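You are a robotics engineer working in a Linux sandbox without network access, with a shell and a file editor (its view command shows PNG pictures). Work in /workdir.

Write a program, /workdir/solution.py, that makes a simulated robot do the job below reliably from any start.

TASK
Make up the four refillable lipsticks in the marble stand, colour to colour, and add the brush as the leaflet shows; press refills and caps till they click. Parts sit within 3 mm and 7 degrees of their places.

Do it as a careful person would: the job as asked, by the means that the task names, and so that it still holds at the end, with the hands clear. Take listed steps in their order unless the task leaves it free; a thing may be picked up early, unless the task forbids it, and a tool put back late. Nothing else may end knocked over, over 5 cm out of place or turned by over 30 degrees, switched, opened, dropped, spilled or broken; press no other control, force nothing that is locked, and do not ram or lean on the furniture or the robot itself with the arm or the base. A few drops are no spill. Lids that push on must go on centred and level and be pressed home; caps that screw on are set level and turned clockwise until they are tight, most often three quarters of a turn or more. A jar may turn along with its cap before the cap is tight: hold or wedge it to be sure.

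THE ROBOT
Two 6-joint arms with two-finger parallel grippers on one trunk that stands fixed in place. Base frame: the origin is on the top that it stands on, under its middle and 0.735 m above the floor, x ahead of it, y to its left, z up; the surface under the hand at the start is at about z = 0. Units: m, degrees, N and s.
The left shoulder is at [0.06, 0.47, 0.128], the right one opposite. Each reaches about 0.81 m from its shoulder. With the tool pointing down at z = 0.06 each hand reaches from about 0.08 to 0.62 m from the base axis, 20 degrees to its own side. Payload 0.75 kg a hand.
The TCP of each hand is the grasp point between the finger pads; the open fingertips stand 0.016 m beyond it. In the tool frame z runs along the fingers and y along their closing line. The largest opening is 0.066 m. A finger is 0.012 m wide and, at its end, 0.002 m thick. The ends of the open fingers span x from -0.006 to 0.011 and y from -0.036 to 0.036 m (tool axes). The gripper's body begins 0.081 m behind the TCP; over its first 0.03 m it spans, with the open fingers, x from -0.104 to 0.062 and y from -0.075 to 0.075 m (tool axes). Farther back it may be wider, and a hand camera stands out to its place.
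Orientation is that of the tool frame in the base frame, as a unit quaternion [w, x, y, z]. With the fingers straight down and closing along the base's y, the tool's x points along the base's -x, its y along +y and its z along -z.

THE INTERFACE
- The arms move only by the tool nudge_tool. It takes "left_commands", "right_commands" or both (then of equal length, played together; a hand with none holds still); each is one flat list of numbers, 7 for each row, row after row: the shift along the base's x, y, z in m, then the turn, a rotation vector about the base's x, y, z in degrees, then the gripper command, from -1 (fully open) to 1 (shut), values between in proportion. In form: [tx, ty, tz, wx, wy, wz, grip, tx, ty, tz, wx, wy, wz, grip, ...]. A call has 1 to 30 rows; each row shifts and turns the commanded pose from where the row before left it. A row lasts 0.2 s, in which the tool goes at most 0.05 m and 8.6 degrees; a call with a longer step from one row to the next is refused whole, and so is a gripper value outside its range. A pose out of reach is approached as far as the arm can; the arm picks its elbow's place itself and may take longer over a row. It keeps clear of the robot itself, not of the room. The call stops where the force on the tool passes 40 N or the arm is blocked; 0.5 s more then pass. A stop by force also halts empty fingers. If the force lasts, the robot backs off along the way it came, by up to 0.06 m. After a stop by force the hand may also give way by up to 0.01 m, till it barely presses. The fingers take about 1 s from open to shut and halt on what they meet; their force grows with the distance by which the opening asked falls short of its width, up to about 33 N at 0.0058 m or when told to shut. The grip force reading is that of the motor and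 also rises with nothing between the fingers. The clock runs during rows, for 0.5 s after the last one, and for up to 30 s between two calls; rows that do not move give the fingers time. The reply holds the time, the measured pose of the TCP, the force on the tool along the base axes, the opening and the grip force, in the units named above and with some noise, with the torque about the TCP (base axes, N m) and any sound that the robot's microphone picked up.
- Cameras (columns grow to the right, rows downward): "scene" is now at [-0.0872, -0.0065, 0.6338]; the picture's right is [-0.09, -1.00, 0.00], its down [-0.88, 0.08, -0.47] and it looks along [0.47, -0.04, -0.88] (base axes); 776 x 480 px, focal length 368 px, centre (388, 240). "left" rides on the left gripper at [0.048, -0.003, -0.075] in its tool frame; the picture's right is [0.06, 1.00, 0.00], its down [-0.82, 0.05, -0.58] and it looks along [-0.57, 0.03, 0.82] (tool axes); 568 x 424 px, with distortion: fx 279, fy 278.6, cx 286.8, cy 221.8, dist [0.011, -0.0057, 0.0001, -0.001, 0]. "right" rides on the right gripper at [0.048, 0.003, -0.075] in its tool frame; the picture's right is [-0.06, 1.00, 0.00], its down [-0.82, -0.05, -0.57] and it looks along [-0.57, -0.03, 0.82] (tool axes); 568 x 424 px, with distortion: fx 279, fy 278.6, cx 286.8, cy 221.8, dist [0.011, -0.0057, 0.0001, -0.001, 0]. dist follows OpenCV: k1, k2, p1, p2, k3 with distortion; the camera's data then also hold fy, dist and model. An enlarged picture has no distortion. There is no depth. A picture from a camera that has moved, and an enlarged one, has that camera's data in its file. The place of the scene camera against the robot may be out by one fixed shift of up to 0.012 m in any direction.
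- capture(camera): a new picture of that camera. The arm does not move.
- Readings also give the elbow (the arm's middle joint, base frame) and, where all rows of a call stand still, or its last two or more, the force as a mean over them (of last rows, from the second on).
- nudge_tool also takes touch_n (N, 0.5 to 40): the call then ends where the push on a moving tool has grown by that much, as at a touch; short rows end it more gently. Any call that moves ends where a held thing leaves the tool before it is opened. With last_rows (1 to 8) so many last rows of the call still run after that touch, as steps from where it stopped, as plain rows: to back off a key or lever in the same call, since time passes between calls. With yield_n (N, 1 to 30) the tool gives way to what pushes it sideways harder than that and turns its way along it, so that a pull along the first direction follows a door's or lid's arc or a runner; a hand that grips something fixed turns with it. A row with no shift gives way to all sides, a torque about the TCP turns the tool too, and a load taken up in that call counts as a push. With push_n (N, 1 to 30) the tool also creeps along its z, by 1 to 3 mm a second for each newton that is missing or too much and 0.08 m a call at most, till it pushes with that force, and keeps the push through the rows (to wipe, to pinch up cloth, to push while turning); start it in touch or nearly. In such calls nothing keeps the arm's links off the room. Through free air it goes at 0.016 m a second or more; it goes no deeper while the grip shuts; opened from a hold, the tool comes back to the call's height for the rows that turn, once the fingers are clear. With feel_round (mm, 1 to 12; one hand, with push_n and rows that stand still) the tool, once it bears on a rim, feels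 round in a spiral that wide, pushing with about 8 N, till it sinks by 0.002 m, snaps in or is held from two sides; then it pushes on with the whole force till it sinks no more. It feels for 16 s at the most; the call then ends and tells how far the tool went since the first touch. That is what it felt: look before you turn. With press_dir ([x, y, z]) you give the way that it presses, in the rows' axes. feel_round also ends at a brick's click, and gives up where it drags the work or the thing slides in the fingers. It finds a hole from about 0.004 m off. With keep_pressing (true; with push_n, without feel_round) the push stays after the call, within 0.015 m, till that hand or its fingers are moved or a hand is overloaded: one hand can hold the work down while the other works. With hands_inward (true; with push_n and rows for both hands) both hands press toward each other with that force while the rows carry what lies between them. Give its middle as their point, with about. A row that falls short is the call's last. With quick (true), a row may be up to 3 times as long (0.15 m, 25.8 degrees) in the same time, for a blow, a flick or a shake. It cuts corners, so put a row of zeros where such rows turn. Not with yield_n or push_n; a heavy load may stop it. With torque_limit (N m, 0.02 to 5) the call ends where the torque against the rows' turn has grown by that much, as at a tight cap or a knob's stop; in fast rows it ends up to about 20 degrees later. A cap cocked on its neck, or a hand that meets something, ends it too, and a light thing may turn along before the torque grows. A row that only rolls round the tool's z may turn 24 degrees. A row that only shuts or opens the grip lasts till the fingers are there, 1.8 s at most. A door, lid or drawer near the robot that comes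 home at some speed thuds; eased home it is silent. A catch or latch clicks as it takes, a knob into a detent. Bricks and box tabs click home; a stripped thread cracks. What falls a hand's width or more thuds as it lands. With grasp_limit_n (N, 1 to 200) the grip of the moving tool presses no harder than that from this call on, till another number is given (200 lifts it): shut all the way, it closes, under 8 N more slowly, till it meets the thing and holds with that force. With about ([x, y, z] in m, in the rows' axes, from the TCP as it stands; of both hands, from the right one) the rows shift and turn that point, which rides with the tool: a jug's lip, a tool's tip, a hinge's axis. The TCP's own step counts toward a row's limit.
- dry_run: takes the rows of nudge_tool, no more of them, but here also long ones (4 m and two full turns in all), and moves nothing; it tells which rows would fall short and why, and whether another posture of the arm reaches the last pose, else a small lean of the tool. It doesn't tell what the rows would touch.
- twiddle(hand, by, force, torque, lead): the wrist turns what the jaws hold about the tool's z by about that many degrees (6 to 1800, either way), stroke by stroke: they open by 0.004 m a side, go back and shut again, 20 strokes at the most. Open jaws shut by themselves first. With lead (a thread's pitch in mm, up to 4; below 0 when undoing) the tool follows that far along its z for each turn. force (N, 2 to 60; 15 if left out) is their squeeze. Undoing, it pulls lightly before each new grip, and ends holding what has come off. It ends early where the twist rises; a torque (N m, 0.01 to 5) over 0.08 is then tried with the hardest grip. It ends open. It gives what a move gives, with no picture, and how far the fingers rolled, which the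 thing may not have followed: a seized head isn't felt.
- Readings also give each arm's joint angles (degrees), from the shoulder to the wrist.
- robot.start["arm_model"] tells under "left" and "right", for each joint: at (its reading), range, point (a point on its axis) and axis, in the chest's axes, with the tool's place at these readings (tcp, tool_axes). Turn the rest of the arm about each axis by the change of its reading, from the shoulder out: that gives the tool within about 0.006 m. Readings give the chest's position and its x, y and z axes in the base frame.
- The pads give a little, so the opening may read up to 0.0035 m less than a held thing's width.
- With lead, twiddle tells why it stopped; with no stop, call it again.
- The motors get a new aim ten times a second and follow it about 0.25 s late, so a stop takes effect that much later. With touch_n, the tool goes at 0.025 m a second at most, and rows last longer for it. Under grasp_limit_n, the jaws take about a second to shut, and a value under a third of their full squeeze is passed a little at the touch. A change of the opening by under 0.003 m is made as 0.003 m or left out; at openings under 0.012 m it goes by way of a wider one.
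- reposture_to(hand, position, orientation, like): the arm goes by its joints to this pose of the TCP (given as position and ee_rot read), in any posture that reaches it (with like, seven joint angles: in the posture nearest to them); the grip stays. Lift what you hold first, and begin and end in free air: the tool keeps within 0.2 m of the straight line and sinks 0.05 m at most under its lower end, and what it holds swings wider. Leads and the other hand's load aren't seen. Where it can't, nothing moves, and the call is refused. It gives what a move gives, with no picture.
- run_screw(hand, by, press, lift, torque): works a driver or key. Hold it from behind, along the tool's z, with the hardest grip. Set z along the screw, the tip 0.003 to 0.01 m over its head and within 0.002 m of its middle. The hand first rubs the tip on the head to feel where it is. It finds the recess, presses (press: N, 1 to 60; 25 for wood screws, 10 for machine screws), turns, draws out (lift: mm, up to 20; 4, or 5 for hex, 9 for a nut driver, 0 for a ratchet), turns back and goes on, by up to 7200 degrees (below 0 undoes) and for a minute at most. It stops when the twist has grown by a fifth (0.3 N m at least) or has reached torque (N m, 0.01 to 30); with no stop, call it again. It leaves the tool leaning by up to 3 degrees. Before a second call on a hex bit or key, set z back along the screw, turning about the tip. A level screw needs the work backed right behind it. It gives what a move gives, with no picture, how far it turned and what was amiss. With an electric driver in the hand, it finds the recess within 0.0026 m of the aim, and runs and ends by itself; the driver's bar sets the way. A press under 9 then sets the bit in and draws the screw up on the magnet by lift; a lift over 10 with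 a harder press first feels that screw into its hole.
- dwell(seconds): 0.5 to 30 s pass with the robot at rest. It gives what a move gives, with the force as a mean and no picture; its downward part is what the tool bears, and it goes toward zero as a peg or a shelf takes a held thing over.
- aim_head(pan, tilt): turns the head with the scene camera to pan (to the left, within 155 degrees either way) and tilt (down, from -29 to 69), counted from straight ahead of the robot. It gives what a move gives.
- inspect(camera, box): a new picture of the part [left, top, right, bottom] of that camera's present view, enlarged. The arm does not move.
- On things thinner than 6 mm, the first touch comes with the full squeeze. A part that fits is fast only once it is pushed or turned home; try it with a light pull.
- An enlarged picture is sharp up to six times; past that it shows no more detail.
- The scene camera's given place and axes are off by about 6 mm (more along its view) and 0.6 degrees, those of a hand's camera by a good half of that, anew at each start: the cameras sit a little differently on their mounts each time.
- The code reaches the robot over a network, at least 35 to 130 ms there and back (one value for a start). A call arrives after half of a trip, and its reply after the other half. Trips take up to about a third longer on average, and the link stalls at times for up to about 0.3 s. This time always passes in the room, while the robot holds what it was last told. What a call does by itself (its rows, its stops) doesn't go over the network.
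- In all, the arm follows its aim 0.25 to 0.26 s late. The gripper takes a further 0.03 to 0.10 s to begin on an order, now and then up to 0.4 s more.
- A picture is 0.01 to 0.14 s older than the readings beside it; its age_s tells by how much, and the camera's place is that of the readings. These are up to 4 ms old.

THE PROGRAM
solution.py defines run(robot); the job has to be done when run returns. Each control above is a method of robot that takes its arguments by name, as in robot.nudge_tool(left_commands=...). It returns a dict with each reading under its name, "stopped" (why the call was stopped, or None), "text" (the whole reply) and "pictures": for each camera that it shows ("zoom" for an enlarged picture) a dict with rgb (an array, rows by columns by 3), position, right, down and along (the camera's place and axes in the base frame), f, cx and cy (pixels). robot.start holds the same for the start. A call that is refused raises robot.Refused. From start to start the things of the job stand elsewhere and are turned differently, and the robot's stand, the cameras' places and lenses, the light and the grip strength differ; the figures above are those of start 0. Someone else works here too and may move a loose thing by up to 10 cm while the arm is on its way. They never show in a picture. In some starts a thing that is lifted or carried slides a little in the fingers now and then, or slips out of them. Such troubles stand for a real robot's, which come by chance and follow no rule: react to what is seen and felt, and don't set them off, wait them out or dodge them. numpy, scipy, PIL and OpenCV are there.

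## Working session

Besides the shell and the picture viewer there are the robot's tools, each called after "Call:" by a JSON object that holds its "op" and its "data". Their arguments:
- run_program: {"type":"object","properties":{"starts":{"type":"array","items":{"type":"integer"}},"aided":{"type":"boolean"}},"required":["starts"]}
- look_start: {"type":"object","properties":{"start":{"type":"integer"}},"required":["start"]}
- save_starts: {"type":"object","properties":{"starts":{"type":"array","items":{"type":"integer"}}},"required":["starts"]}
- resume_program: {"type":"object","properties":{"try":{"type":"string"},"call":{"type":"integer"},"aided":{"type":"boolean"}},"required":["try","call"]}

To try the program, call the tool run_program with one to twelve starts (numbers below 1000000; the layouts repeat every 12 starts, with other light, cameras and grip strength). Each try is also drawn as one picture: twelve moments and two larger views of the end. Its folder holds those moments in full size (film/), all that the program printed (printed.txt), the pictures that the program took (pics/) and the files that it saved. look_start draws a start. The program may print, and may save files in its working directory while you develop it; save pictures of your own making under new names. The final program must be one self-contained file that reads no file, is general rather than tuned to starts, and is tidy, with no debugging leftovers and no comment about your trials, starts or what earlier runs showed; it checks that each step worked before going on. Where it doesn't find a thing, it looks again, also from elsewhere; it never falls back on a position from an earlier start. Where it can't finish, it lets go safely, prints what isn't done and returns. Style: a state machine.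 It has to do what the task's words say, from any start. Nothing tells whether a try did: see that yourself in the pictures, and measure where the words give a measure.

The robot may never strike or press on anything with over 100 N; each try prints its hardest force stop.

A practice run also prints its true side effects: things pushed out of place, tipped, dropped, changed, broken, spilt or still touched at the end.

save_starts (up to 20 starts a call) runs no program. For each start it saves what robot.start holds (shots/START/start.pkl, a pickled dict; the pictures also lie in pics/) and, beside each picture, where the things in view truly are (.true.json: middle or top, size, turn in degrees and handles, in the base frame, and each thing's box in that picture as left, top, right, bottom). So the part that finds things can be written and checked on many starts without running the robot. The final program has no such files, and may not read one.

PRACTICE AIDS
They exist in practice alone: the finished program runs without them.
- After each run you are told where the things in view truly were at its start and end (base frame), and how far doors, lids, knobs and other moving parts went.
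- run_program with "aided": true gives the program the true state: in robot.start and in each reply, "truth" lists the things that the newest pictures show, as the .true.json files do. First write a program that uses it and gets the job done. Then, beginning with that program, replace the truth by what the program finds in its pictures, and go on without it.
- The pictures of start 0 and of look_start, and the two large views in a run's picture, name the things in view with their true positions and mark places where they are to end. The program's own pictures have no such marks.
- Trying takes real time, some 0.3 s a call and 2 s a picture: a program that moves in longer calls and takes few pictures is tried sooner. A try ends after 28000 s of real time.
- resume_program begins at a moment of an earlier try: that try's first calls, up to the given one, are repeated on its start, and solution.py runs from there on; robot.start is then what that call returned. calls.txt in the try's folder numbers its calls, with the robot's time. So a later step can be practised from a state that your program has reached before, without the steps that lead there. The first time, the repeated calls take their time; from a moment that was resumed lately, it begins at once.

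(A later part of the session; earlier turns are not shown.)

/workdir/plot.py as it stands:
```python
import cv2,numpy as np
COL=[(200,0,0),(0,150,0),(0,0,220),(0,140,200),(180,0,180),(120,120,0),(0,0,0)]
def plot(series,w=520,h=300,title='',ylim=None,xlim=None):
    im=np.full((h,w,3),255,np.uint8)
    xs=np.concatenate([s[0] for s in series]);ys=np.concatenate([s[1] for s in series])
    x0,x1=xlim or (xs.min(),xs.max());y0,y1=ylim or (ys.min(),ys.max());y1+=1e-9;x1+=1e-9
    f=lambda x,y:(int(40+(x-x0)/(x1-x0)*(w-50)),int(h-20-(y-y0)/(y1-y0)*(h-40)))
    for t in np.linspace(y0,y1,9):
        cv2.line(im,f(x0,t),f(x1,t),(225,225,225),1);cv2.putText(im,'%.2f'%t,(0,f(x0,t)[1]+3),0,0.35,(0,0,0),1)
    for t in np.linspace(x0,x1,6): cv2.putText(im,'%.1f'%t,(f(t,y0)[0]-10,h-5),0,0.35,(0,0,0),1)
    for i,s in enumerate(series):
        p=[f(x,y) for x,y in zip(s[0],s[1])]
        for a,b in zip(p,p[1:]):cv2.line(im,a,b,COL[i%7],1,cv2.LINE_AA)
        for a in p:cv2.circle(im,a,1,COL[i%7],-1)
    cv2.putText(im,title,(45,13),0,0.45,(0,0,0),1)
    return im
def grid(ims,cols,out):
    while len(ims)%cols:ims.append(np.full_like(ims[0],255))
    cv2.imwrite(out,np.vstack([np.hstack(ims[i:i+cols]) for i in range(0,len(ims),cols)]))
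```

```bash
cd /workdir && cat src/plan.py && sed -n 1,330p src/job.py
```

```text
# ---------------------------------------------------------------- parts, and room for the hands

DOWN = np.diag([-1.0, 1.0, -1.0])
FLOOR, RESTS = 4 * MM, 12 * MM                                # the trays' floor, and the rests that the brush lies on
FAR, NEAR = shift(-62 * MM * Z), shift(-32 * MM * Z)          # from a grasp to where the part is looked at
SPARE = np.array([(0, 115, 0), (-60, 115, 0), (60, 115, 0)]) * MM - STAND.height * Z      # bare table, from the stand
Kind = namedtuple("Kind", "grip side_grip mouths home clicks")
KINDS = {                                                     # grips from the foot; mouths and home over the stand's top
    "case": Kind(33 * MM, 20 * MM, (0,), -12 * MM, False),
    "refill": Kind(41 * MM, 33 * MM, (18 * MM,), 2 * MM, True),
    "cap": Kind(38 * MM, 30 * MM, (58 * MM, 45 * MM), 18 * MM, True),
    "brush": Kind(80 * MM, 51 * MM, (0,), -20 * MM, False),
}
GRIPPER = np.array([*itertools.product((-22, 22), range(-75, 76, 25), (-81, -111)),
                    *itertools.product((-104, -80, -52), (-25, 0, 25), (-81, -111)),
                    *itertools.product((42, 60), (-22, 0, 22), (-72, -111))]) * MM


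class Part:
    def __init__(self, kind, socket, below=None):
        self.kind, self.socket, self.below = KINDS[kind], socket, below
        self.is_brush = kind == "brush"
        self.name = kind if self.is_brush else f"{COLOURS[socket]} {kind}"
        self.shape = shape_of(kind, socket)
        self.marker = GOLD if self.is_brush else socket       # the material that it is looked for by
        self.width = 2 * self.shape.radius
        self.pose = None                                      # where it rests, while that is known
        self.unsure = False                                   # how it rests there is only guessed
        self.seated = self.done = False
        self.tries = self.presses = 0
        self.empty_places, self.bad_grips = [], []

    @property
    def middle(self):
        return apply(self.pose, self.shape.middle)

    @property
    def hull(self):
        return apply(self.pose, self.shape.hull)

    @property
    def tilt(self):
        return angle(self.pose[:3, 2], Z)

    def place(self, stand, height=None):
        """Its pose on its socket's axis: at home, or with its foot at this height."""
        return stand @ shift(STAND.sockets[self.socket] + (self.kind.home if height is None else height) * Z)

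    def ways(self):
        """Its present attitude, with some doubt about its heading if it lies."""
        level = shift(-self.middle * [1, 1, 0]) @ self.pose
        return [spun(turn) @ level for turn in ((0, -4, 4, -8, 8) if 45 < self.tilt / DEG < 135 else (0,))]

    def hold(self, lean, shallow=False):
        """Its pose in the tool's frame, with the hand leaning from its axis by so many degrees about the closing line.
        A shallow hold keeps the fingertips off the floor that it lies on."""
        R, height, bite = DOWN @ rot(Y * lean * DEG), self.kind.grip, 2 * MM * X
        if abs(lean) > 35:
            height = self.shape.length / 2 + (self.kind.side_grip - self.shape.length / 2) * np.cos(lean * DEG) / 0.73
            bite = np.array([3.5, 0, 8]) * MM + shallow * (10.5 * MM - self.shape.radius) / abs(np.sin(lean * DEG)) * Z
        return inv(pose(R, height * Z - R @ bite))

    def holds(self):
        """The holds that suit the way it rests, each with its cost."""
        tilt = self.tilt / DEG
        leans = ((0, -7, 7, -14, 14) if tilt < 25 else (0, -14, 14, -28, 28, 43) if tilt < 60
                 else (43, 50, 60, -60, 75, -75, 90, -90) if tilt < 125 else (137, -125))
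        for lean in leans:
            for shallow in (False, True)[:1 + (tilt >= 60 and self.shape.radius < 10 * MM)]:
                yield min((lean / 30) ** 2, 1 + abs(lean) / 100) + shallow, self.hold(lean, shallow)


class Solid:
    """A block that stands on the origin of its frame, with rounded upright edges; a cylinder if it has no sides."""

    def __init__(self, T, height, rounding=0.0, half=(0, 0)):
        self.back, self.height, self.rounding, self.half = inv(T), height, rounding, half

    def distance(self, points):
        p = apply(self.back, points)
        side = np.linalg.norm(np.maximum(np.abs(p[..., :2]) - self.half, 0), axis=-1) - self.rounding
        up = np.maximum(-p[..., 2], p[..., 2] - self.height)
        return np.hypot(np.maximum(side, 0), np.maximum(up, 0)) + np.minimum(np.maximum(side, up), 0)


def shortfall(value, worst, fine):
    """A cost that grows from 0 at the fine value to 1 at the worst, and steeply beyond."""
    lack = max(fine - value, 0) / (fine - worst)
    return lack ** 2 + 20 * max(lack - 1, 0)


def crowding(T, gap, solids):
    """The cost of having the hand at this pose among the solids."""
    fingers, body = apply(T, np.vstack(Fingers(gap).wedges)), apply(T, GRIPPER)
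    return sum(shortfall(solid.distance(fingers).min(), MM, 10 * MM)
               + shortfall(solid.distance(body).min(), 8 * MM, 30 * MM) for solid in solids)


def strain(hand, T):
    """The cost of reaching this pose: joints near their limits, or an elbow too straight to be steered finely."""
    q, margin = hand.chain.posture(hand.as_read(T))
    return shortfall(margin, 5 * DEG, 25 * DEG) + shortfall(q[2], 38 * DEG, 62 * DEG) + (q[5] / 6) ** 2


# ---------------------------------------------------------------- what is known of the table

class Table:
    """The stand, the leaflet's easel and the parts, and the plans for moving a hand among them."""

    def __init__(self, hands):
        self.hands, self.stand, self.easel = hands, None, None
        self.parts, below = [], [None] * 4
        for kind, sockets in (("case", (3, 2, 1, 0)), ("refill", (0, 1, 2, 3)), ("cap", (3, 2, 1, 0))):
            for socket in sockets:
                below[socket] = Part(kind, socket, below[socket])
                self.parts.append(below[socket])
        self.parts.append(Part("brush", 4))

    def placed(self):
        return [part for part in self.parts if part.pose is not None]

    def move_stand(self, stand):
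        self.stand = pose(rot(Z * heading(stand[:3, 0])), [*stand[:2, 3], STAND.height])
        for part in self.parts:
            if part.seated:
                part.pose = part.place(self.stand)

    def on_stand(self, place):
        return (np.abs(apply(inv(self.stand), place)[:2]) < STAND.half_size).all()

    def is_free(self, place):
        """Whether a place is neither taken by a known part nor part of the leaflet's pictures."""
        back, side, _ = (-1, 0, 0) if self.easel is None else apply(inv(self.easel), place)
        return (back < -0.01 or abs(side) > 0.22 + 0.5 * back) and all(
            Solid(part.pose, part.shape.length, part.shape.radius).distance(place) > 0 for part in self.placed())

    def erase(self, view, camera, margin, but=None):
        """Take the colours of the labels and of the known parts out of a picture."""
        for colour, label in enumerate(STAND.labels):
            corners = label + np.array(list(itertools.product((-1, 1), (-1, 1), (0,)))) * [*STAND.label_half, 0]
            view.erase(apply(inv(camera) @ self.stand, corners), [colour], margin)
        for part in self.placed():
            if part is not but:
                view.erase(apply(inv(camera), part.hull), [part.marker, GOLD], margin)

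    def solids(self, but=None, floor=0.0):
        """Everything that a hand must keep clear of."""
        solids = [Solid(shift((floor - 1) * Z), 1, 2), Solid(pose(rot(-14 * DEG * Y), 0), 0.7, 0.055)]
        solids += [Solid(shift(hand.chain.points[0] * [1, 1, 0]), 0.2, 0.06) for hand in self.hands]
        if self.stand is not None:
            solids.append(Solid(self.stand @ shift(-STAND.height * Z), STAND.height, half=STAND.half_size))
        if self.easel is not None:
            solids.append(Solid(self.easel @ pose(rot(30 * DEG * Y), 0) @ shift(0.04 * X), 0.31, half=(0.05, 0.215)))
        return solids + [Solid(part.pose, part.shape.length, part.shape.radius) for part in self.placed() if part is not but]

    def raised(self, T, load=None):
        """The pose over T at which the hand, and its load (points in the tool's frame), clear every part."""
        top = max([part.hull[:, 2].max() for part in self.placed()] + [0.05])
        points = np.vstack([GRIPPER, Fingers.middle] + ([] if load is None else [load]))
        return shift(max(top + 0.02 - apply(T, points)[:, 2].min(), 0) * Z) @ T

    def blockers(self, hand, tool, gap, load=None):
        """What hides the stand from the hand's camera at this pose of the tool, in the camera's frame."""
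        bodies = Fingers(gap).hulls + ([] if load is None else [load])
        bodies += [apply(inv(tool), part.hull) for part in self.placed() if self.on_stand(part.middle)]
        return [apply(hand.mount, points) for points in bodies]

    def best_pick(self, hand, part, P, held):
        """The cheapest way to take the part from pose P into this hold: its cost and the tool's pose."""
        solids = self.solids(part, min(FLOOR, apply(P, part.shape.hull)[:, 2].min()))
        options = []
        for spin in range(0, 360, 20 if abs(P[2, 2]) > 0.7 else 180):
            T = P @ spun(spin) @ inv(held)
            cost = sum(crowding(way, part.width + 18 * MM, solids) for way in (T, T @ FAR))
            cost += 3 * sum(norm(twist(T, bad) * [30, 30, 30, 2, 2, 2]) < 1 for bad in part.bad_grips)
            options.append((cost if cost > 30 else cost + strain(hand, T) + strain(hand, self.raised(T @ FAR)), T))
        return cheapest(options)

    def best_drops(self, hand, part, held, poses):
        """The ten cheapest of these poses to bring the held part to, as costs and poses."""
        solids, options = self.solids(part), []
        for P in poses:
            T = P @ inv(held)
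            cost = crowding(T, part.width + 10 * MM, solids) + crowding(T @ FAR, part.width + 10 * MM, solids)
            cost += sum(shortfall(solid.distance(apply(P, part.shape.hull)).min(), 2 * MM, 15 * MM)
                        for solid in solids[1:] if P[2, 3] < FLOOR + part.shape.radius and not self.on_stand(P[:3, 3]))
            if cost < 30:
                cost += strain(hand, T) + strain(hand, self.raised(T, apply(held, part.shape.hull)))
            options.append((cost, P))
        return sorted(options, key=lambda option: option[0])[:10]

    def stand_shown(self, hand, part, held, P):
        """How many of the stand's edge points the hand's camera sees well with the part over its seat P."""
        tool = shift((part.kind.mouths[0] - part.kind.home + 4 * MM) * Z) @ P @ inv(held)
        stand = hand.mount @ inv(tool) @ self.stand
        hand.lens.hide(self.blockers(hand, tool, part.width, apply(held, part.shape.hull)))
        eye = inv(stand)[:3, 3]
        return hand.lens.shows(apply(stand, STAND.edges(eye)[:, :3])).sum() * ramp(eye[2], 45 * MM, 30 * MM)

    def best_use(self, hand, part, held):
        """Where the part is best taken in this hold: home, or to bare table to be gripped better, standing or lying.
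        Returns the cost, the part's pose there, and whether that is its home."""
        seats = self.best_drops(hand, part, held, [part.place(self.stand) @ spun(spin) for spin in range(0, 360, 15)])
        best = cheapest((cost + shortfall(self.stand_shown(hand, part, held, P), 40, 200), P, True) for cost, P in seats)
        spots = [shift(spot) @ spun(spin) for spot in apply(self.stand, SPARE) for spin in range(0, 360, 30)]
        if best[0] > 5 and not part.is_brush:
            cost, P = self.best_drops(hand, part, held, spots)[0]
            best = cheapest([best, (cost + 5, P, False)])
        if best[0] > 9:
            lying = [spot @ way for spot in spots for way in resting(part.shape, False)]
            best = cheapest([best] + [(cost + 9 + self.best_pick(hand, part, P, part.hold(43, part.shape.radius < 10 * MM))[0], P, False)
                                      for cost, P in self.best_drops(hand, part, held, lying)])
        return best

    def best_grip(self, part):
        """The cost of the best way to pick the part up, the hand for it, and the tool's pose in the part's frame."""
        best = (np.inf, None, None)
        for hand in self.hands:
            if norm((part.middle - hand.chain.points[0])[:2]) < 0.68:
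                for cost, held in part.holds():
                    if cost < best[0]:
                        pick, T = self.best_pick(hand, part, part.pose, held)
                        if cost + pick < min(best[0], 30):
                            use = 0 if part.seated else self.best_use(hand, part, held)[0]
                            best = cheapest([best, (cost + pick + use, hand, inv(part.pose) @ T)])
        return best

    def best_lookout(self, place):
        """The hand that looks down on a place most easily, and its pose for that."""
        solids = self.solids()
        poses = [self.raised(shift(place) @ spun(spin) @ pose(DOWN, 0)) for spin in range(0, 360, 30)]
        return cheapest((crowding(T, hand.widest, solids) + strain(hand, T) + norm(place - hand.chain.points[0]), hand, T)
                        for hand in self.hands for T in poses)[1:]


# ---------------------------------------------------------------- the job

class Job:
    """A state machine: each state is a method that returns the next one, or None at the end."""

    most_tries, most_upsets = 9, 20

    def __init__(self, robot):
        self.robot = robot
        self.table = Table([Hand(robot, name) for name in ("left", "right")])
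        self.hand = self.part = None                          # the hand at work, and the part that it works on
        self.grip = self.held = None                          # the tool in the part's frame as planned; the part in the tool's
        self.target = self.facing = None                      # the part's next pose, and the tool's orientation for that
        self.idle = 0.0                                       # the force reading with nothing touched
        self.surveyed, self.upsets, self.entries, self.inspections = False, 0, 0, 0

    def run(self):
        state = self.prepare
        while state and self.upsets < self.most_upsets:
            log(self, state.__name__)  #DEV
            try:
                state = state()
            except (Upset, self.robot.Refused) as upset:  #DEV
                log(self, 'UPSET', upset)  #DEV
                self.upsets += 1  #DEV
                state = self.recover  #DEV
            except (Upset, self.robot.Refused):
                self.upsets += 1
                state = self.recover
        left = [part.name for part in self.table.parts if not part.done]
        print("Not done: " + ", ".join(left) if left else "All four lipsticks are made up and the brush is in place.")

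    # ------------------------------------------------------------ moving

    def load(self):
        return None if self.held is None else apply(self.held, self.part.shape.hull)

    def travel(self, goal):
        """Rise over everything, and cross to above the goal by the roomiest way."""
        hand = self.hand
        up, over = self.table.raised(hand.tool, self.load()), self.table.raised(goal, self.load())
        if up[2, 3] > hand.tool[2, 3] + 3 * MM:
            hand.move(up)
        solids, best = self.table.solids(), (np.inf, None)
        for bow in (0 * X, 0.04 * X, 0.04 * Z, -0.04 * X, 0.08 * X, 0.06 * (X + Z)):
            path = hand.path(over, bow=bow)
            cost = max(crowding(hand.as_true(hand.chain.forward(q)[0]), hand.gap, solids)
                       + shortfall(q[2], 20 * DEG, 35 * DEG) for q in path) + norm(bow)
            best = cheapest([best, (cost, path)])
            if cost < 0.15:
                break
        log(self, 'travel', 'cost %.2f' % best[0], bow)  #DEV
        hand.follow(best[1])

    def park(self):
        """Take the working hand to its side of the table, out of every camera's way."""
        if self.hand:
            self.travel(pose(DOWN, [0.24, 0.4 * np.sign(self.hand.chain.points[0, 1]), 0.22]))

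    def take_up(self, hand):
        if hand is not self.hand:
            self.park()
            self.hand = hand

    def goal(self, height):
        """The tool's pose that holds the part upright over its socket, with its foot at this height."""
        R = swing(self.facing @ self.held[:3, 2], Z) @ self.facing
        return pose(R, self.part.place(self.table.stand, height)[:3, 3] - R @ self.held[:3, 3])

    def foot(self):
        """The held part's foot, from the middle of its socket."""
        return apply(self.hand.tool, self.held[:3, 3]) - self.part.place(self.table.stand, 0)[:3, 3]

    def push(self, depth):
        """Ask the hand down by this much. Returns the force that it then meets."""
        hand = self.hand
        hand.follow([hand.chain.solve(hand.as_read(shift(-depth * Z) @ hand.tool), hand.q)])
        self.idle = min(self.idle, hand.force[2])
        log(self, 'push', self.foot() / MM, hand.force, '%.1f' % (hand.force[2] - self.idle), hand.clicked)  #DEV
        return hand.force[2] - self.idle

    def ease(self):
        """Take back what the arm was asked to go beyond the part's seat."""
        lag = max(self.hand.force[2] - self.idle, 0) / 1250
        self.hand.play([np.r_[lag / 4 * Z, 0, 0, 0]] * 4)
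        log(self, 'ease', self.foot() / MM, self.hand.force)  #DEV

    def let_go(self):
        self.hand.open(self.part.width + 10 * MM)
        self.held = None
        self.hand.move(self.hand.tool @ shift(-40 * MM * Z), stride=10 * MM)

    # ------------------------------------------------------------ looking

    def look(self, around=None, reach=None):
        """A picture from the working hand's camera: all of it, or the part within this reach of a place."""
        hand, box = self.hand, np.array([0, 0, 568, 424])
        if around is not None:
            middle = apply(inv(hand.camera), around)
            half = np.clip(reach * hand.lens.f / middle[2] / 212, 0.2, 1) * box[2:] / 2
            centre = np.clip(hand.lens.project(middle), half, box[2:] - half)
            box = np.r_[centre - half, centre + half]
        view = hand.look([int(v) for v in box])
        view.hide(apply(hand.mount, hull) for hull in Fingers(hand.gap + 2 * MM).hulls)
        return view

    def see_stand(self, view):
        """Correct the hand's readings by the stand, or the stand's place if that has changed. Tells if it was found."""
        hand, table, fingers = self.hand, self.table, view.hidden
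        view.hide(table.blockers(hand, hand.tool, hand.gap + 2 * MM, self.load()))
        T, score = find_stand(view, inv(hand.camera) @ table.stand, 40 * MM)
        log(self, 'stand', '%.2f' % score, view=view, T=T)  #DEV
        view.hidden = fingers
        if score < 0.35:
            return False
        seen, near = hand.camera @ T, apply(inv(table.stand), hand.tool[:3, 3]) * [1, 1, 0]
        if hand.calibrated and (norm((apply(seen, near) - apply(table.stand, near))[:2]) > 12 * MM
                                or angle(seen[:3, 0] * [1, 1, 0], table.stand[:3, 0]) > 5 * DEG):
            log(self, 'STAND MOVED', twist(seen, table.stand) / U)  #DEV
            table.move_stand(seen)
        hand.locate(table.stand @ inv(T))
        return True

    def see_held(self, view):
        """Measure how the part sits in the fingers, where it may have slid or swung. Tells if it was found."""
        hand, shape = self.hand, self.part.shape
        before, frame = hand.mount @ self.held, hand.mount[:3, :3]
        T, share = view.locate(shape, before, 3 * MM, 6 * MM, trust([5, 1, 5], [1, 3, 1], frame))
        if share < 0.65:
            pads = apply(hand.mount, 8 * MM * Z)
            starts = [nudged(before, np.r_[-slide * before[:3, 2], turn * DEG * frame[:, 1]], pads)
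                      for slide in np.arange(-10, 21, 10) * MM for turn in range(-40, 41, 8)]
            starts.sort(key=lambda start: -view.match(shape, start, 3 * MM)[0])
            for start in starts[:4]:
                found = view.locate(shape, start, 4 * MM, 8 * MM, trust([8, 1, 8], [1, 8, 1], frame))
                T, share = max((T, share), found, key=lambda fit: fit[1])
        log(self, 'held', '%.2f' % share, twist(inv(hand.mount) @ T, self.held) / U, view=view, T=T)  #DEV
        if share > 0.4:
            self.held = inv(hand.mount) @ T
        return share > 0.4

    def see_seated(self, view, camera, part):
        """Whether the part stands in its seat, with its foot no more than a little above its home."""
        sunk_in = 0 if part.below is None else KINDS["refill"].mouths[0]
        view.ground = inv(camera) @ part.place(self.table.stand, sunk_in)
        home = part.place(self.table.stand)
        score, P = refine(view, camera, part.shape, home, 3, 3)
        miss = apply(P, part.shape.middle) - apply(home, part.shape.middle)
        log(self, 'check', part.name, '%.2f' % score, twist(P, home) / U, self.hand.clicked, view=view, T=inv(camera) @ P)  #DEV
        return score > 0.4 and norm(miss[:2]) < 4 * MM and miss[2] < 4 * MM and angle(P[:3, 2], Z) < 7 * DEG

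    def overview(self, attempt):
        """The table as the head's camera sees it, with that camera's pose corrected by the stand; None without it."""
        self.park()
        pan, tilt = ((0, 67), (12, 60), (-12, 69), (35, 62), (-35, 62))[attempt]
        self.robot.aim_head(pan=pan, tilt=tilt)
        picture = stitch([self.robot.inspect(camera="scene", box=[left, top, left + 323, top + 200])["pictures"]["zoom"]
                          for top in (40, 238) for left in (66, 387)])
        view = View(picture)
        stand = spot_stand(view, view.given)
        log(self, 'overview', stand is not None and np.r_[stand[:3, 3] / MM, heading(stand[:3, 0]) / DEG])  #DEV
        if stand is None:
            return None, None
        self.table.move_stand(stand)
        return View(picture, marble_white(view, inv(view.given) @ stand)), shift((STAND.height - stand[2, 3]) * Z) @ view.given

    def seek(self, view, camera, as_laid_out):
        """Look for the missing parts wherever colours are left over, either resting as they were laid out or in any
        way. The best fits go first."""
        table, found = self.table, []
        table.erase(view, camera, 1.5 * MM)
        for part in table.parts:
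            for place in spots_of(view, camera, part.marker) if part.pose is None else []:
                if table.is_free(place):
                    floor = STAND.height if table.on_stand(place) else RESTS if as_laid_out and part.is_brush else FLOOR
                    ways = [np.eye(4)] if as_laid_out and not part.is_brush else None
                    score, P = sight(view, camera, part.shape, place, floor, 0.35 * part.shape.length + 10 * MM, ways)
                    found.append((score * 0.6 ** sum(norm((place - empty)[:2]) < 0.03 for empty in part.empty_places), P, part))
        for score, P, part in sorted(found, key=lambda fit: -fit[0]):
            if score > (0.5 if as_laid_out else 0.2) and part.pose is None and table.is_free(apply(P, part.shape.middle)):
                part.pose, part.unsure = levelled(P), part.is_brush or not as_laid_out or part.tries > 0
                log(self, 'found', part.name, '%.2f' % score, part.middle / MM, P[:3, 2], as_laid_out)  #DEV

    def stranger_near(self, view, offset):
        """Whether a part that wasn't there before stands close to the wanted one, which was found at this offset."""
        camera = shift(-offset) @ self.hand.camera
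        self.table.erase(view, camera, 9 * MM)
        near = [norm((place - self.part.middle)[:2]) for colour in range(4) for place in spots_of(view, camera, colour, 90)]
        log(self, 'strangers', np.array(near) / MM)  #DEV
        return min(near + [1]) < 55 * MM

    # ------------------------------------------------------------ states

    def prepare(self):
        """Draw both hands back to their sides, and measure where their fingers are in their cameras."""
        for hand in self.table.hands:
            self.hand = hand
```

```bash
cd /workdir && sed -n 330,620p src/job.py; cat src/devlog.py src/x_case.py src/x_brush.py; cat lg.sh show.py
```

```text
            self.hand = hand
            hand.move(pose(DOWN, [0.22, hand.tool[1, 3], 0.24]))
            self.park()
            for turn in (0, 30, -30, 60):
                if turn:
                    hand.move(pose(rot(Z * turn * DEG) @ DOWN, hand.tool[:3, 3]))
                mount, share = find_fingers(hand.look((130, 100, 430, 324)), hand.mount, hand.gap)
                log(self, 'fingers', '%.2f' % share, twist(mount, hand.mount) / U)  #DEV
                if share > 0.7:
                    hand.mount = mount
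                    break
        return self.survey

    def survey(self):
        """Find the stand, the leaflet and every loose part with the head's camera."""
        table = self.table
        for attempt in range(5):
            view, camera = self.overview(attempt)
            if view is None:
                continue
            if table.easel is None:
                table.easel = spot_easel(view, camera)
            for part in table.placed():
                if not part.seated and not part.unsure and attempt == 0:
                    score, P = sight(view, camera, part.shape, part.middle, 0, 15 * MM, part.ways())
                    part.pose = levelled(P) if score > 0.45 else None
                    if score <= 0.45: log(self, 'gone', part.name, '%.2f' % score)  #DEV
            self.seek(view, camera, True)
            if self.surveyed or attempt > 0:
                self.seek(view, camera, False)
            if len(table.placed()) == len(table.parts) or self.part and self.part.pose is not None:
                break
        self.surveyed = True
        return self.finish if table.stand is None else self.choose

    def choose(self):
        """Take the next part of the leaflet's order, and plan which hand takes it, and how."""
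        ready = [part for part in self.table.parts if not part.done and part.tries < self.most_tries
                 and (part.below is None or part.below.done)]
        if not ready:
            return self.inspect
        part = self.part = ready[0]
        if part.pose is None:
            part.tries += 3
            return self.survey
        if part.unsure:
            hand, self.target = self.table.best_lookout(part.middle)
        else:
            part.tries += 1
            cost, hand, self.grip = self.table.best_grip(part)
            log(self, 'plan', part.name, 'cost %.2f' % cost, hand and hand.name, hand and 'lean %.0f' % (angle(self.grip[:3, 2], -Z) / DEG))  #DEV
            if cost > 25:
                part.unsure, part.tries = True, part.tries + 1
                return self.choose
        self.take_up(hand)
        return self.calibrate if not hand.calibrated else self.examine if part.unsure else self.approach

    def calibrate(self):
        """Show the stand to the hand's camera, which tells where the hand truly is."""
        hand, stand = self.hand, self.table.stand
        self.travel(pose(rot(Z * np.pi / 2) @ stand[:3, :3] @ DOWN, stand[:3, 3] + 0.1 * Z))
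        view = self.look()
        if not self.see_stand(view):
            self.part.tries += 1
            return self.survey
        hand.white, hand.calibrated = marble_white(view, inv(hand.camera) @ stand), True
        return self.examine if self.part.unsure else self.approach

    def examine(self):
        """Look down on the part with the hand's camera, to learn how it rests."""
        hand, part, table = self.hand, self.part, self.table
        hand.open(hand.widest)
        self.travel(self.target)
        if table.on_stand(part.middle):
            self.see_stand(self.look())
        view = self.look(part.middle, 0.5 * part.shape.length + 30 * MM)
        if table.on_stand(part.middle):
            view.ground = inv(hand.camera) @ table.stand
        score, P = discern(view, hand.camera, part.shape, part.middle)
        log(self, 'examined', part.name, '%.2f' % score, apply(P, part.shape.middle) / MM, P[:3, 2], (apply(P, part.shape.middle) - part.middle) / MM, view=view, T=inv(hand.camera) @ P)  #DEV
        part.unsure = part.seated = False
        if score < 0.4:
            part.empty_places.append(part.middle)
            part.pose, part.tries = None, part.tries + 1
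            return self.survey
        part.pose = levelled(P)
        foot = apply(inv(part.place(table.stand)), P[:3, 3])
        if part.tilt < 8 * DEG and norm(foot[:2]) < 4 * MM and foot[2] < 5 * MM:
            part.seated, part.pose, part.done = True, part.place(table.stand), not part.kind.clicks
        return self.choose

    def approach(self):
        """Close in on the part along the fingers, looking twice on the way."""
        hand, part = self.hand, self.part
        hand.open(part.width + 18 * MM)
        self.travel(part.pose @ self.grip @ FAR)
        for back, radius in ((FAR, 22 * MM), (NEAR, 6 * MM)):
            hand.move(part.pose @ self.grip @ back, stride=15 * MM)
            view = self.look()
            score, P = sight(view, hand.camera, part.shape, part.middle, 0, radius, part.ways(), rise=5)
            log(self, 'part', '%.2f' % score, twist(P, part.pose) / U, view=view, T=inv(hand.camera) @ P)  #DEV
            if score < 0.4:
                part.pose, part.seated = None, False
                return self.survey
            if back is FAR and part.tries == 1 and self.stranger_near(view, apply(P, part.shape.middle) - part.middle):
                return self.survey
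            part.pose = pose(swing(part.pose[:3, 2], P[:3, 2]) @ part.pose[:3, :3], P[:3, 3])
        return self.grasp

    def grasp(self):
        """Put the fingers round the part, shut them, and feel that it is between them."""
        hand, part = self.hand, self.part
        goal = part.pose @ self.grip
        part.bad_grips.append(goal)
        hand.move(goal @ shift(-3 * MM * Z), stride=6 * MM)
        hand.settle(goal, 1.5 * MM, tries=4)
        log(self, 'at', twist(hand.tool, goal) / U); hand.log.clear()  #DEV
        self.idle, held = hand.force[2], inv(hand.tool) @ part.pose
        hand.shut()
        log(self, 'shut', hand.gap / MM, hand.reply[hand.name + '_gripper_force'])  #DEV
        if not -4 * MM < hand.gap - part.width < 2 * MM:
            raise Upset("the part is not between the fingers")
        part.bad_grips.pop()
        held = pose(swing(held[:3, 2], held[:3, 2] * [1, 0, 1]) @ held[:3, :3], held[:3, 3] * [1, 0, 1])
        self.held, hand.least_gap = held @ spun(heading(held[1, :3]) / DEG - 90), part.shape.radius
        hand.clicked = False
        if part.seated:
            return self.press
        part.pose, self.entries = None, 0
        return self.carry

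    def carry(self):
        """Lift the part, see how it is held, and take it over its socket, or to bare table if that hold won't do."""
        hand, part = self.hand, self.part
        part.pose, part.seated = None, False
        hand.move(shift(12 * MM * Z) @ hand.tool, stride=6 * MM)
        hand.move(self.table.raised(hand.tool, self.load()))
        self.see_held(self.look())
        cost, self.target, home = self.table.best_use(hand, part, self.held)
        self.facing = (self.target @ inv(self.held))[:3, :3]
        log(self, 'use', 'cost %.2f' % cost, home)  #DEV
        if not home:
            return self.set_down
        self.travel(self.goal(part.kind.mouths[0] + 20 * MM))
        log(self, 'over', hand.q / DEG)  #DEV
        return self.align

    def align(self):
        """Bring the part's foot just over its seat, till a picture of both shows it there."""
        hand, mouth = self.hand, self.part.kind.mouths[0]
        for attempt in range(8):
            view, before = self.look(), self.foot()
            if not (self.see_held(view) and self.see_stand(view)):
                return self.reconsider
            foot, tilt = self.foot(), angle(hand.tool[:3, :3] @ self.held[:3, 2], Z)
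            log(self, 'foot', before / MM, foot / MM, 'tilt %.1f' % (tilt / DEG))  #DEV
            off = norm(foot[:2])
            if off < max(0.9, 0.3 * attempt) * MM and foot[2] < mouth + 8 * MM and tilt < (2 + 0.2 * attempt) * DEG:
                return self.insert
            if off > 15 * MM or tilt > 10 * DEG:
                break
            if off > 4 * MM or foot[2] > mouth + 14 * MM or tilt > 3 * DEG:
                hand.move(self.goal(mouth + 10 * MM), stride=10 * MM)
            else:
                hand.move(self.goal(min(foot[2], mouth + 5 * MM)), stride=5 * MM)
                hand.settle(self.goal(mouth + 4 * MM), 0.6 * MM, self.held[:3, 3])
                log(self, 'settled', self.foot() / MM, len(hand.log)); hand.log.clear()  #DEV
        return self.withdraw

    def withdraw(self):
        """The part didn't go in: try again from above, or lay it aside in the end."""
        self.entries += 1
        return self.carry if self.entries < 6 else self.lay_aside

    def reconsider(self):
        """The stand or the part wasn't made out: find the stand again with the head's camera, and come back."""
        self.overview(self.entries % 5)
        return self.withdraw

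    def insert(self):
        """Let the part down into its seat in short steps; back out and aim anew if it meets anything on the way."""
        hand, kind = self.hand, self.part.kind
        for mouth in kind.mouths[1:]:
            hand.move(self.goal(mouth + 4 * MM), stride=5 * MM)
            hand.settle(self.goal(mouth + 3 * MM), 0.7 * MM, self.held[:3, 3])
            log(self, 'settled', self.foot() / MM, len(hand.log)); hand.log.clear()  #DEV
        self.idle = hand.force[2]
        for _ in range(20):
            left = self.foot()[2] - kind.home
            if left < 4 * MM or hand.clicked:
                return self.press
            if self.push(np.clip(left - 2 * MM, 3 * MM, 6 * MM)) > 7:
                break
        if self.foot()[2] < (kind.mouths[-1] + kind.home) / 2:
            return self.press
        log(self, 'BLOCKED')  #DEV
        self.ease()
        self.entries += 1
        hand.move(self.goal(kind.mouths[0] + 10 * MM), stride=5 * MM)
        return self.align if self.entries < 6 else self.lay_aside

    def press(self):
        """Press a refill or cap till it clicks; set a case or the brush on the bottom of its hole."""
        hand, part = self.hand, self.part
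        force = hand.force[2] - self.idle
        for _ in range(16):
            if hand.clicked or force > (28 if part.kind.clicks else 5) or self.foot()[2] < part.kind.home - 7 * MM:
                break
            force = self.push(3 * MM)
        log(self, 'pressed', part.name, '%.1f' % force, hand.clicked)  #DEV
        part.presses += 1
        self.ease()
        return self.release

    def release(self):
        """Let go, draw back, and see that the part stands in its place."""
        hand, part = self.hand, self.part
        part.seated, part.pose = True, part.place(self.table.stand)
        self.let_go()
        view = self.look()
        self.see_stand(view)
        part.unsure = not self.see_seated(view, hand.camera, part) and not hand.clicked
        part.done = hand.clicked if part.kind.clicks else not part.unsure
        return self.choose

    def lay_aside(self):
        """Plan to put the part down on bare table, so as to take it up afresh."""
        part, table = self.part, self.table
        self.hand.move(table.raised(self.hand.tool, self.load()))
        poses = [shift(spot) @ spun(spin) @ way for spot in apply(table.stand, SPARE) for spin in range(0, 360, 30)
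                 for way in resting(part.shape, not part.is_brush)]
        self.target = table.best_drops(self.hand, part, self.held, poses)[0][1]
        part.tries += 2
        return self.set_down

    def set_down(self):
        """Lower the part onto the table till it bears on it, and let go."""
        hand, part = self.hand, self.part
        self.travel(self.target @ inv(self.held))
        self.see_held(self.look())
        goal = shift(10 * MM * Z) @ self.target @ inv(self.held)
        hand.move(goal, stride=15 * MM)
        hand.settle(goal, 3 * MM, tries=2)
        self.idle = hand.force[2]
        for _ in range(10):
            if self.push(3 * MM) > 4:
                break
        self.ease()
        part.pose, part.unsure = self.target, True
        self.let_go()
        return self.choose

    def recover(self):
        """After a bump or a slip: go on with the part if it is still held, else rise and look for it."""
        hand, part = self.hand, self.part
        if part is None:
            return self.prepare
        if self.held is not None and hand.gap > hand.least_gap:
            return self.withdraw
        if self.held is not None:
            part.pose, part.seated, part.done = None, False, False
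        self.held, hand.least_gap = None, -np.inf
        if 3 * MM < hand.gap < part.width + 5 * MM:
            hand.open(part.width + 18 * MM)
        hand.move(shift(0.04 * Z) @ hand.tool, stride=10 * MM)
        part.unsure = not part.done
        return self.survey

    def inspect(self):
        """See from the head that the caps and the brush stand in their places."""
        view, camera = self.overview(0)
        for part in self.table.parts[8:]:  #DEV
            if part.seated and view:  #DEV
                self.see_seated(view, camera, part)  #DEV
        return self.finish

    def finish(self):
        self.park()


def run(robot):
    Job(robot).run()

import pickle, time
np.set_printoptions(precision=1, suppress=True, linewidth=250, formatter={'float_kind': lambda v: '%.1f' % v})
U = np.array([MM, MM, MM, DEG, DEG, DEG])
LOG = open('log.txt', 'w'); RECS = []; T0 = time.time()
def log(job, tag, *things, view=None, T=None):
    hand = job.hand or job.table.hands[0]
    text = '%d %.0f %s %s' % (job.robot.n, job.robot.clock, tag, ' '.join(str(t) for t in things))
    if view is not None:
        RECS.append(dict(tag=tag, n=job.robot.last_pic, hand=hand.name, part=(things[0] if tag == 'check' else job.part and job.part.name), T=T, tool=hand.tool, reading=hand.reading, mount=hand.mount, gap=hand.gap, white=hand.white,
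                         held=job.held, stand=job.table.stand, ground=view.ground, hidden=np.packbits(view.hidden), truth=job.robot.truth, text=text,
                         parts=[(p.name, p.pose, p.seated) for p in job.table.parts]))
    LOG.write(text + '\n'); LOG.flush()
class Counted:
    def __init__(self, robot): self.r, self.n, self.start, self.clock, self.last_pic, self.truth = robot, 0, robot.start, 0, 0, None
    def __getattr__(self, name):
        f = getattr(self.r, name)
        if name == 'Refused': return f
        def call(**k):
            r = f(**k); self.n += 1; self.clock = r.get('clock', self.clock)
            if r.get('pictures'): self.last_pic, self.truth = self.n, r.get('truth')
            heard = [l for l in r['text'].split('\n') if name != 'inspect' and not l.startswith(('clock', 'left_', 'right_', 'chest', 'head ')) and 'allow a turn' not in l and 'stops so far' not in l]
            if r.get('stopped') or heard: LOG.write('%d ! %s %s\n' % (self.n, r.get('stopped'), heard))
            return r
        return call
_run = run
def run(robot):
    try: _run(Counted(robot))
    finally:
        for r in RECS: r['hidden'] = __import__('zlib').compress(r['hidden'].tobytes())
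        pickle.dump(RECS, open('recs.pkl', 'wb')); pickle.dump((MOVES, PLAYS), open('moves.pkl', 'wb')); print('real %.0f s' % (time.time() - T0))

MOVES = []
_follow = Hand.follow
def follow(self, postures, **k):
    rec = dict(n=self.robot.n, hand=self.name, q0=self.q, way0=self.way, want=postures[-1], count=len(postures), friction=self.friction.copy(), slack=self.slack(postures[-1]), f0=self.force, path=np.array(postures))
    try: _follow(self, postures, **k)
    finally: MOVES.append(dict(rec, q1=self.q, way1=self.way, f1=self.force, J=self.chain.forward(self.q)[1]))
Hand.follow = follow
_play = Hand.play
PLAYS = []
def play(self, steps, *a, **k):
    rec = dict(n=self.robot.n, hand=self.name, steps=np.array(steps), q0=self.q, T0=self.reading)
    try: _play(self, steps, *a, **k)
    finally: PLAYS.append(dict(rec, q1=self.q, T1=self.reading, f=self.force, stopped=self.reply['stopped'], gap=self.gap))
Hand.play = play

_choose = Job.choose
def choose(self):
    for p in self.table.parts:
        if p.name not in ('plum case', 'petal case', 'plum refill', 'plum cap'): p.tries = 99
    return _choose(self)
Job.choose = choose

_choose = Job.choose
def choose(self):
    for p in self.table.parts:
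        if p.name not in ('brush', 'plum case'): p.tries = 99
    return _choose(self)
Job.choose = choose
#!/bin/bash
# lg.sh RUN [from-call] [to-call]
awk -v a=${2:-0} -v b=${3:-99999} '$1>=a && $1<=b' /workdir/runs/$1*/log.txt | grep -vE "^[0-9]+ [0-9]+ (approach|grasp|carry|align|insert|press|release|choose) $" | grep -v "travel cost 0.0" | cut -c1-${W:-135}
from dev import *
run=sys.argv[1];crop=int(sys.argv[2]);want=sys.argv[3:]
ims=[]
for r in recs(run):
    if f"{r['n']}{r['tag'][0]}" in want:
        ims.append(overlay(rec_view(run,r),rec_shape(r),r['T'],crop or None,300 if crop else 520,' '.join(r['text'].split()[0:1]+r['text'].split()[2:5])))
grid(ims,5 if crop else 3,'v/m.png')
```

View /workdir/start0/pics/000_scene.png

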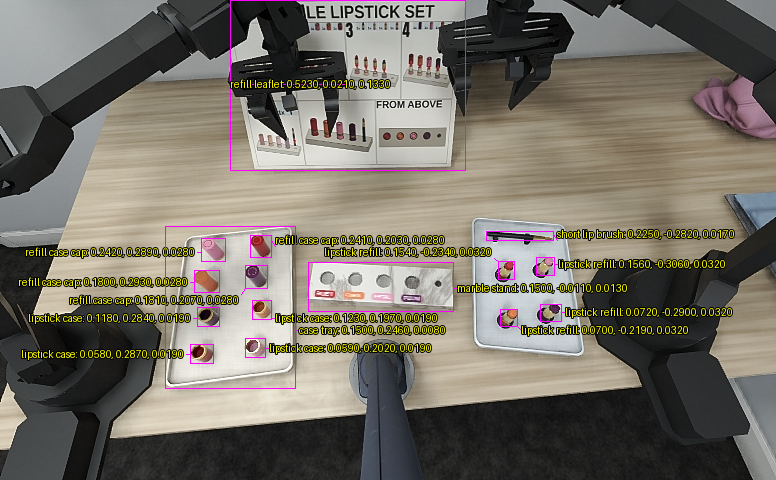

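```bash
cd /workdir && cat dev.py sv.py t.py; ls runs | tail -20; ls runs/016_start1 runs/016_start1/pics | head -30; ls shots | head -30; df -h . | tail -1
```

```text
import pickle,json,glob,os,sys,time
for _f in ('geom','shapes','vision','find','arm','plan','job'):
    if os.path.exists(f'/workdir/src/{_f}.py'): exec(compile(open(f'/workdir/src/{_f}.py').read(),f'src/{_f}.py','exec'))
np.set_printoptions(precision=2,suppress=True,linewidth=200)
U=np.array([MM,MM,MM,DEG,DEG,DEG])
def qR(q): return Rotation.from_quat([q[1],q[2],q[3],q[0]]).as_matrix()
def drawv(view,s=1.5,trace=None,text=''):
    im=cv2.resize(view.rgb[...,::-1],None,fx=s,fy=s,interpolation=cv2.INTER_CUBIC)
    px,w=trace or getattr(view,'trace',([],[]))
    for p,k in zip(px,w):
        cv2.circle(im,tuple(int(v) for v in np.round(np.clip((p+0.5)*s-0.5,-9999,9999)*16)),16,(0,255,0) if k>0.4 else (255,0,255),-1,cv2.LINE_AA,4)
    cv2.putText(im,text,(3,im.shape[0]-6),0,0.5,(0,255,255),1,cv2.LINE_AA)
    return im
from plot import *
def loadpic(f):
    d=json.load(open(f[:-4]+'.json'));d['rgb']=cv2.imread(f)[...,::-1].copy();return d
def truth_of(k):
    tr=json.load(open(f'/workdir/shots/{k%12}/pics/000_scene.true.json'))
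    return tr if isinstance(tr,list) else tr['things']
import zlib
def recs(run): 
    return pickle.load(open(glob.glob(f'/workdir/runs/{run}*/recs.pkl')[0],'rb'))
def rec_view(run,r):
    d=glob.glob(f'/workdir/runs/{run}*')[0]
    v=View(loadpic(pic_file(d,r['n'])),r['white'])
    v.hidden=np.unpackbits(np.frombuffer(zlib.decompress(r['hidden']),np.uint8))[:v.hidden.size].reshape(v.hidden.shape)
    v.ground=r.get('ground',v.ground)
    return v
def rec_shape(r):
    if r['tag']=='stand': return STAND
    n=r['part'].split();return shape_of(n[-1],COLOURS.index(n[0]) if len(n)>1 else 4)
def overlay(v,shape,T,crop=None,size=300,text='',dots=True):
    t=shape.edges(inv(T)[:3,3]);p=apply(T,t[:,:3]);px=v.project(p[v.shows(p)])
    im=np.clip(v.rgb[...,::-1].astype(float)*1.0,0,255).astype(np.uint8)
    if crop:
        m=v.project(apply(T,shape.middle));s=size/crop;M=np.array([[s,0,size/2-m[0]*s],[0,s,size/2-m[1]*s]]);sz=(size,size)
    else: s=size/568;M=np.array([[s,0,0],[0,s,0]]);sz=(size,int(424*s))
    im=cv2.warpAffine(im,M,sz,flags=cv2.INTER_CUBIC)
    for q in px*s+M[:,2]:
        if dots: cv2.circle(im,tuple(int(x) for x in np.round(q*16)),12,(0,255,0),-1,cv2.LINE_AA,4)
    cv2.putText(im,text,(3,im.shape[0]-6),0,0.45,(0,255,255),1,cv2.LINE_AA);return im
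def pic_file(d,n):
    calls=[l.split() for l in open(d+'/calls.txt')]
    k=sum(1 for c in calls if c[-1]=='inspect' and int(c[0])<=n)
    return sorted(glob.glob(d+'/pics/*_zoom.png'),key=lambda f:int(os.path.basename(f).split('_')[0]))[k-1]
# offline survey test: first mosaic of each run
from dev import *
from t import Fake, NAMES
def mosaics(d):
    fs=sorted(glob.glob(d+'/pics/*_zoom.png'),key=lambda f:int(os.path.basename(f).split('_')[0]))
    fs=[f for f in fs if json.load(open(f[:-4]+'.json'))['cx']>-1e9 and cv2.imread(f).shape[1]==776]
    return [fs[i:i+4] for i in range(0,len(fs)-3,4)]
def prep(files):
    pic=stitch([loadpic(f) for f in files]);v=View(pic);st=spot_stand(v,v.given)
    if st is None: return None,None,None
    return View(pic,marble_white(v,inv(v.given)@st)),shift((STAND.height-st[2,3])*Z)@v.given,st
if __name__=='__main__':
  for d in sys.argv[1:]:
    k=int(d.split('start')[1]);tr=truth_of(k)
    view,cam,st=prep(mosaics(d)[0]);off=np.r_[st[:2,3]-tr[0]['centre'][:2],0]
    out=[]
    for c in range(4):
        row=''
        for true in ('case','cap'):
            t=[t for t in tr if t['name']==NAMES[true]][c];place=np.array(t['centre'])+off
            for kind in ('case','cap'):
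                sh=shape_of(kind,c);s,P=sight(view,cam,sh,place,FLOOR,0.35*sh.length+10*MM,[np.eye(4)])
                T=inv(cam)@P
                row+=' %s%.2f(%.2f)'%('*' if kind==true else ' ',s,view.match(sh,T,MM)[0])
            row+=' |'
        out.append(row)
    print(d);print('\n'.join(out))
from dev import *
NAMES={'case':'lipstick case','refill':'lipstick refill','cap':'refill case cap'}
class Fake:
    def __init__(s,k): s.start=pickle.load(open(f'shots/{k}/start.pkl','rb'))
def log(*a,**k): pass
import dev;dev.log=log
def setup(k):
    J=Job(Fake(k));tr=truth_of(k);Tb=J.table
    st=tr[0];Tb.move_stand(pose(rot(Z*st['yaw']*DEG),st['centre']))
    e=[t for t in tr if 'leaflet' in t['name']][0];Re=rot(Z*(e['yaw']+90)*DEG);Tb.easel=pose(Re,np.r_[e['centre'][:2],0]-Re@X*0.0865)
    for p in Tb.parts:
        if p.name=='brush':
            t=[t for t in tr if 'brush' in t['name']][0];R=rot(Z*(t['yaw']-90)*DEG)@rot(Y*np.pi/2);p.pose=pose(R,t['centre']-R@p.shape.middle)
        else:
            t=[t for t in tr if t['name']==NAMES[p.name.split()[1]]][p.socket];p.pose=shift([*t['centre'][:2],0.004])
    return J
if __name__=='__main__':
  for k in map(int,sys.argv[1:]):
    J=setup(k);Tb=J.table;out=[];t0=time.time()
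    for p in Tb.parts:
        c,h,g=Tb.best_grip(p)
        if h is None: out.append(p.name+' FAIL');continue
        qp=h.chain.posture(p.pose@g)[0]/DEG;held=inv(g);held=held@spun(heading(held[1,:3])/DEG-90);p.pose=None
        c2,P,home=Tb.best_use(h,p,held);q=h.chain.posture(P@inv(held))[0]/DEG
        lean=np.arctan2(held[0,2],-held[2,2])/DEG
        out.append('%s%d %s l%.0f c%.1f%s'%(p.name.split()[-1][:3],p.socket,h.name[0],lean,c,'' if home else ' SPARE')+(' %s %s c2 %.1f'%(qp.round(),q.round(),c2) if p.is_brush else ''))
        p.pose=p.place(Tb.stand);p.seated=p.done=True
    print(k,'%.0fs'%(time.time()-t0),' | '.join(out))
008_start0
008_start5
009_start0
010_start0
011_start0
012_start0
013_start10
013_start11
013_start2
013_start6
014_start0
015_start0
015_start3
015_start5
016_start1
016_start2
016_start4
016_start5
016_start6
016_start7
runs/016_start1:
calls.txt
film
film.png
log.txt
moves.pkl
pics
printed.txt
recs.pkl
solution.py

runs/016_start1/pics:
000_left.json
000_left.png
000_right.json
000_right.png
000_scene.json
000_scene.png
004_zoom.json
004_zoom.png
007_zoom.json
007_zoom.png
011_zoom.json
011_zoom.png
012_zoom.json
012_zoom.png
013_zoom.json
013_zoom.png
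014_zoom.json
014_zoom.png
0
1
10
11
2
3
4
5
6
7
8
9
/dev/vda        252G  2.4G   79G   3% /
```

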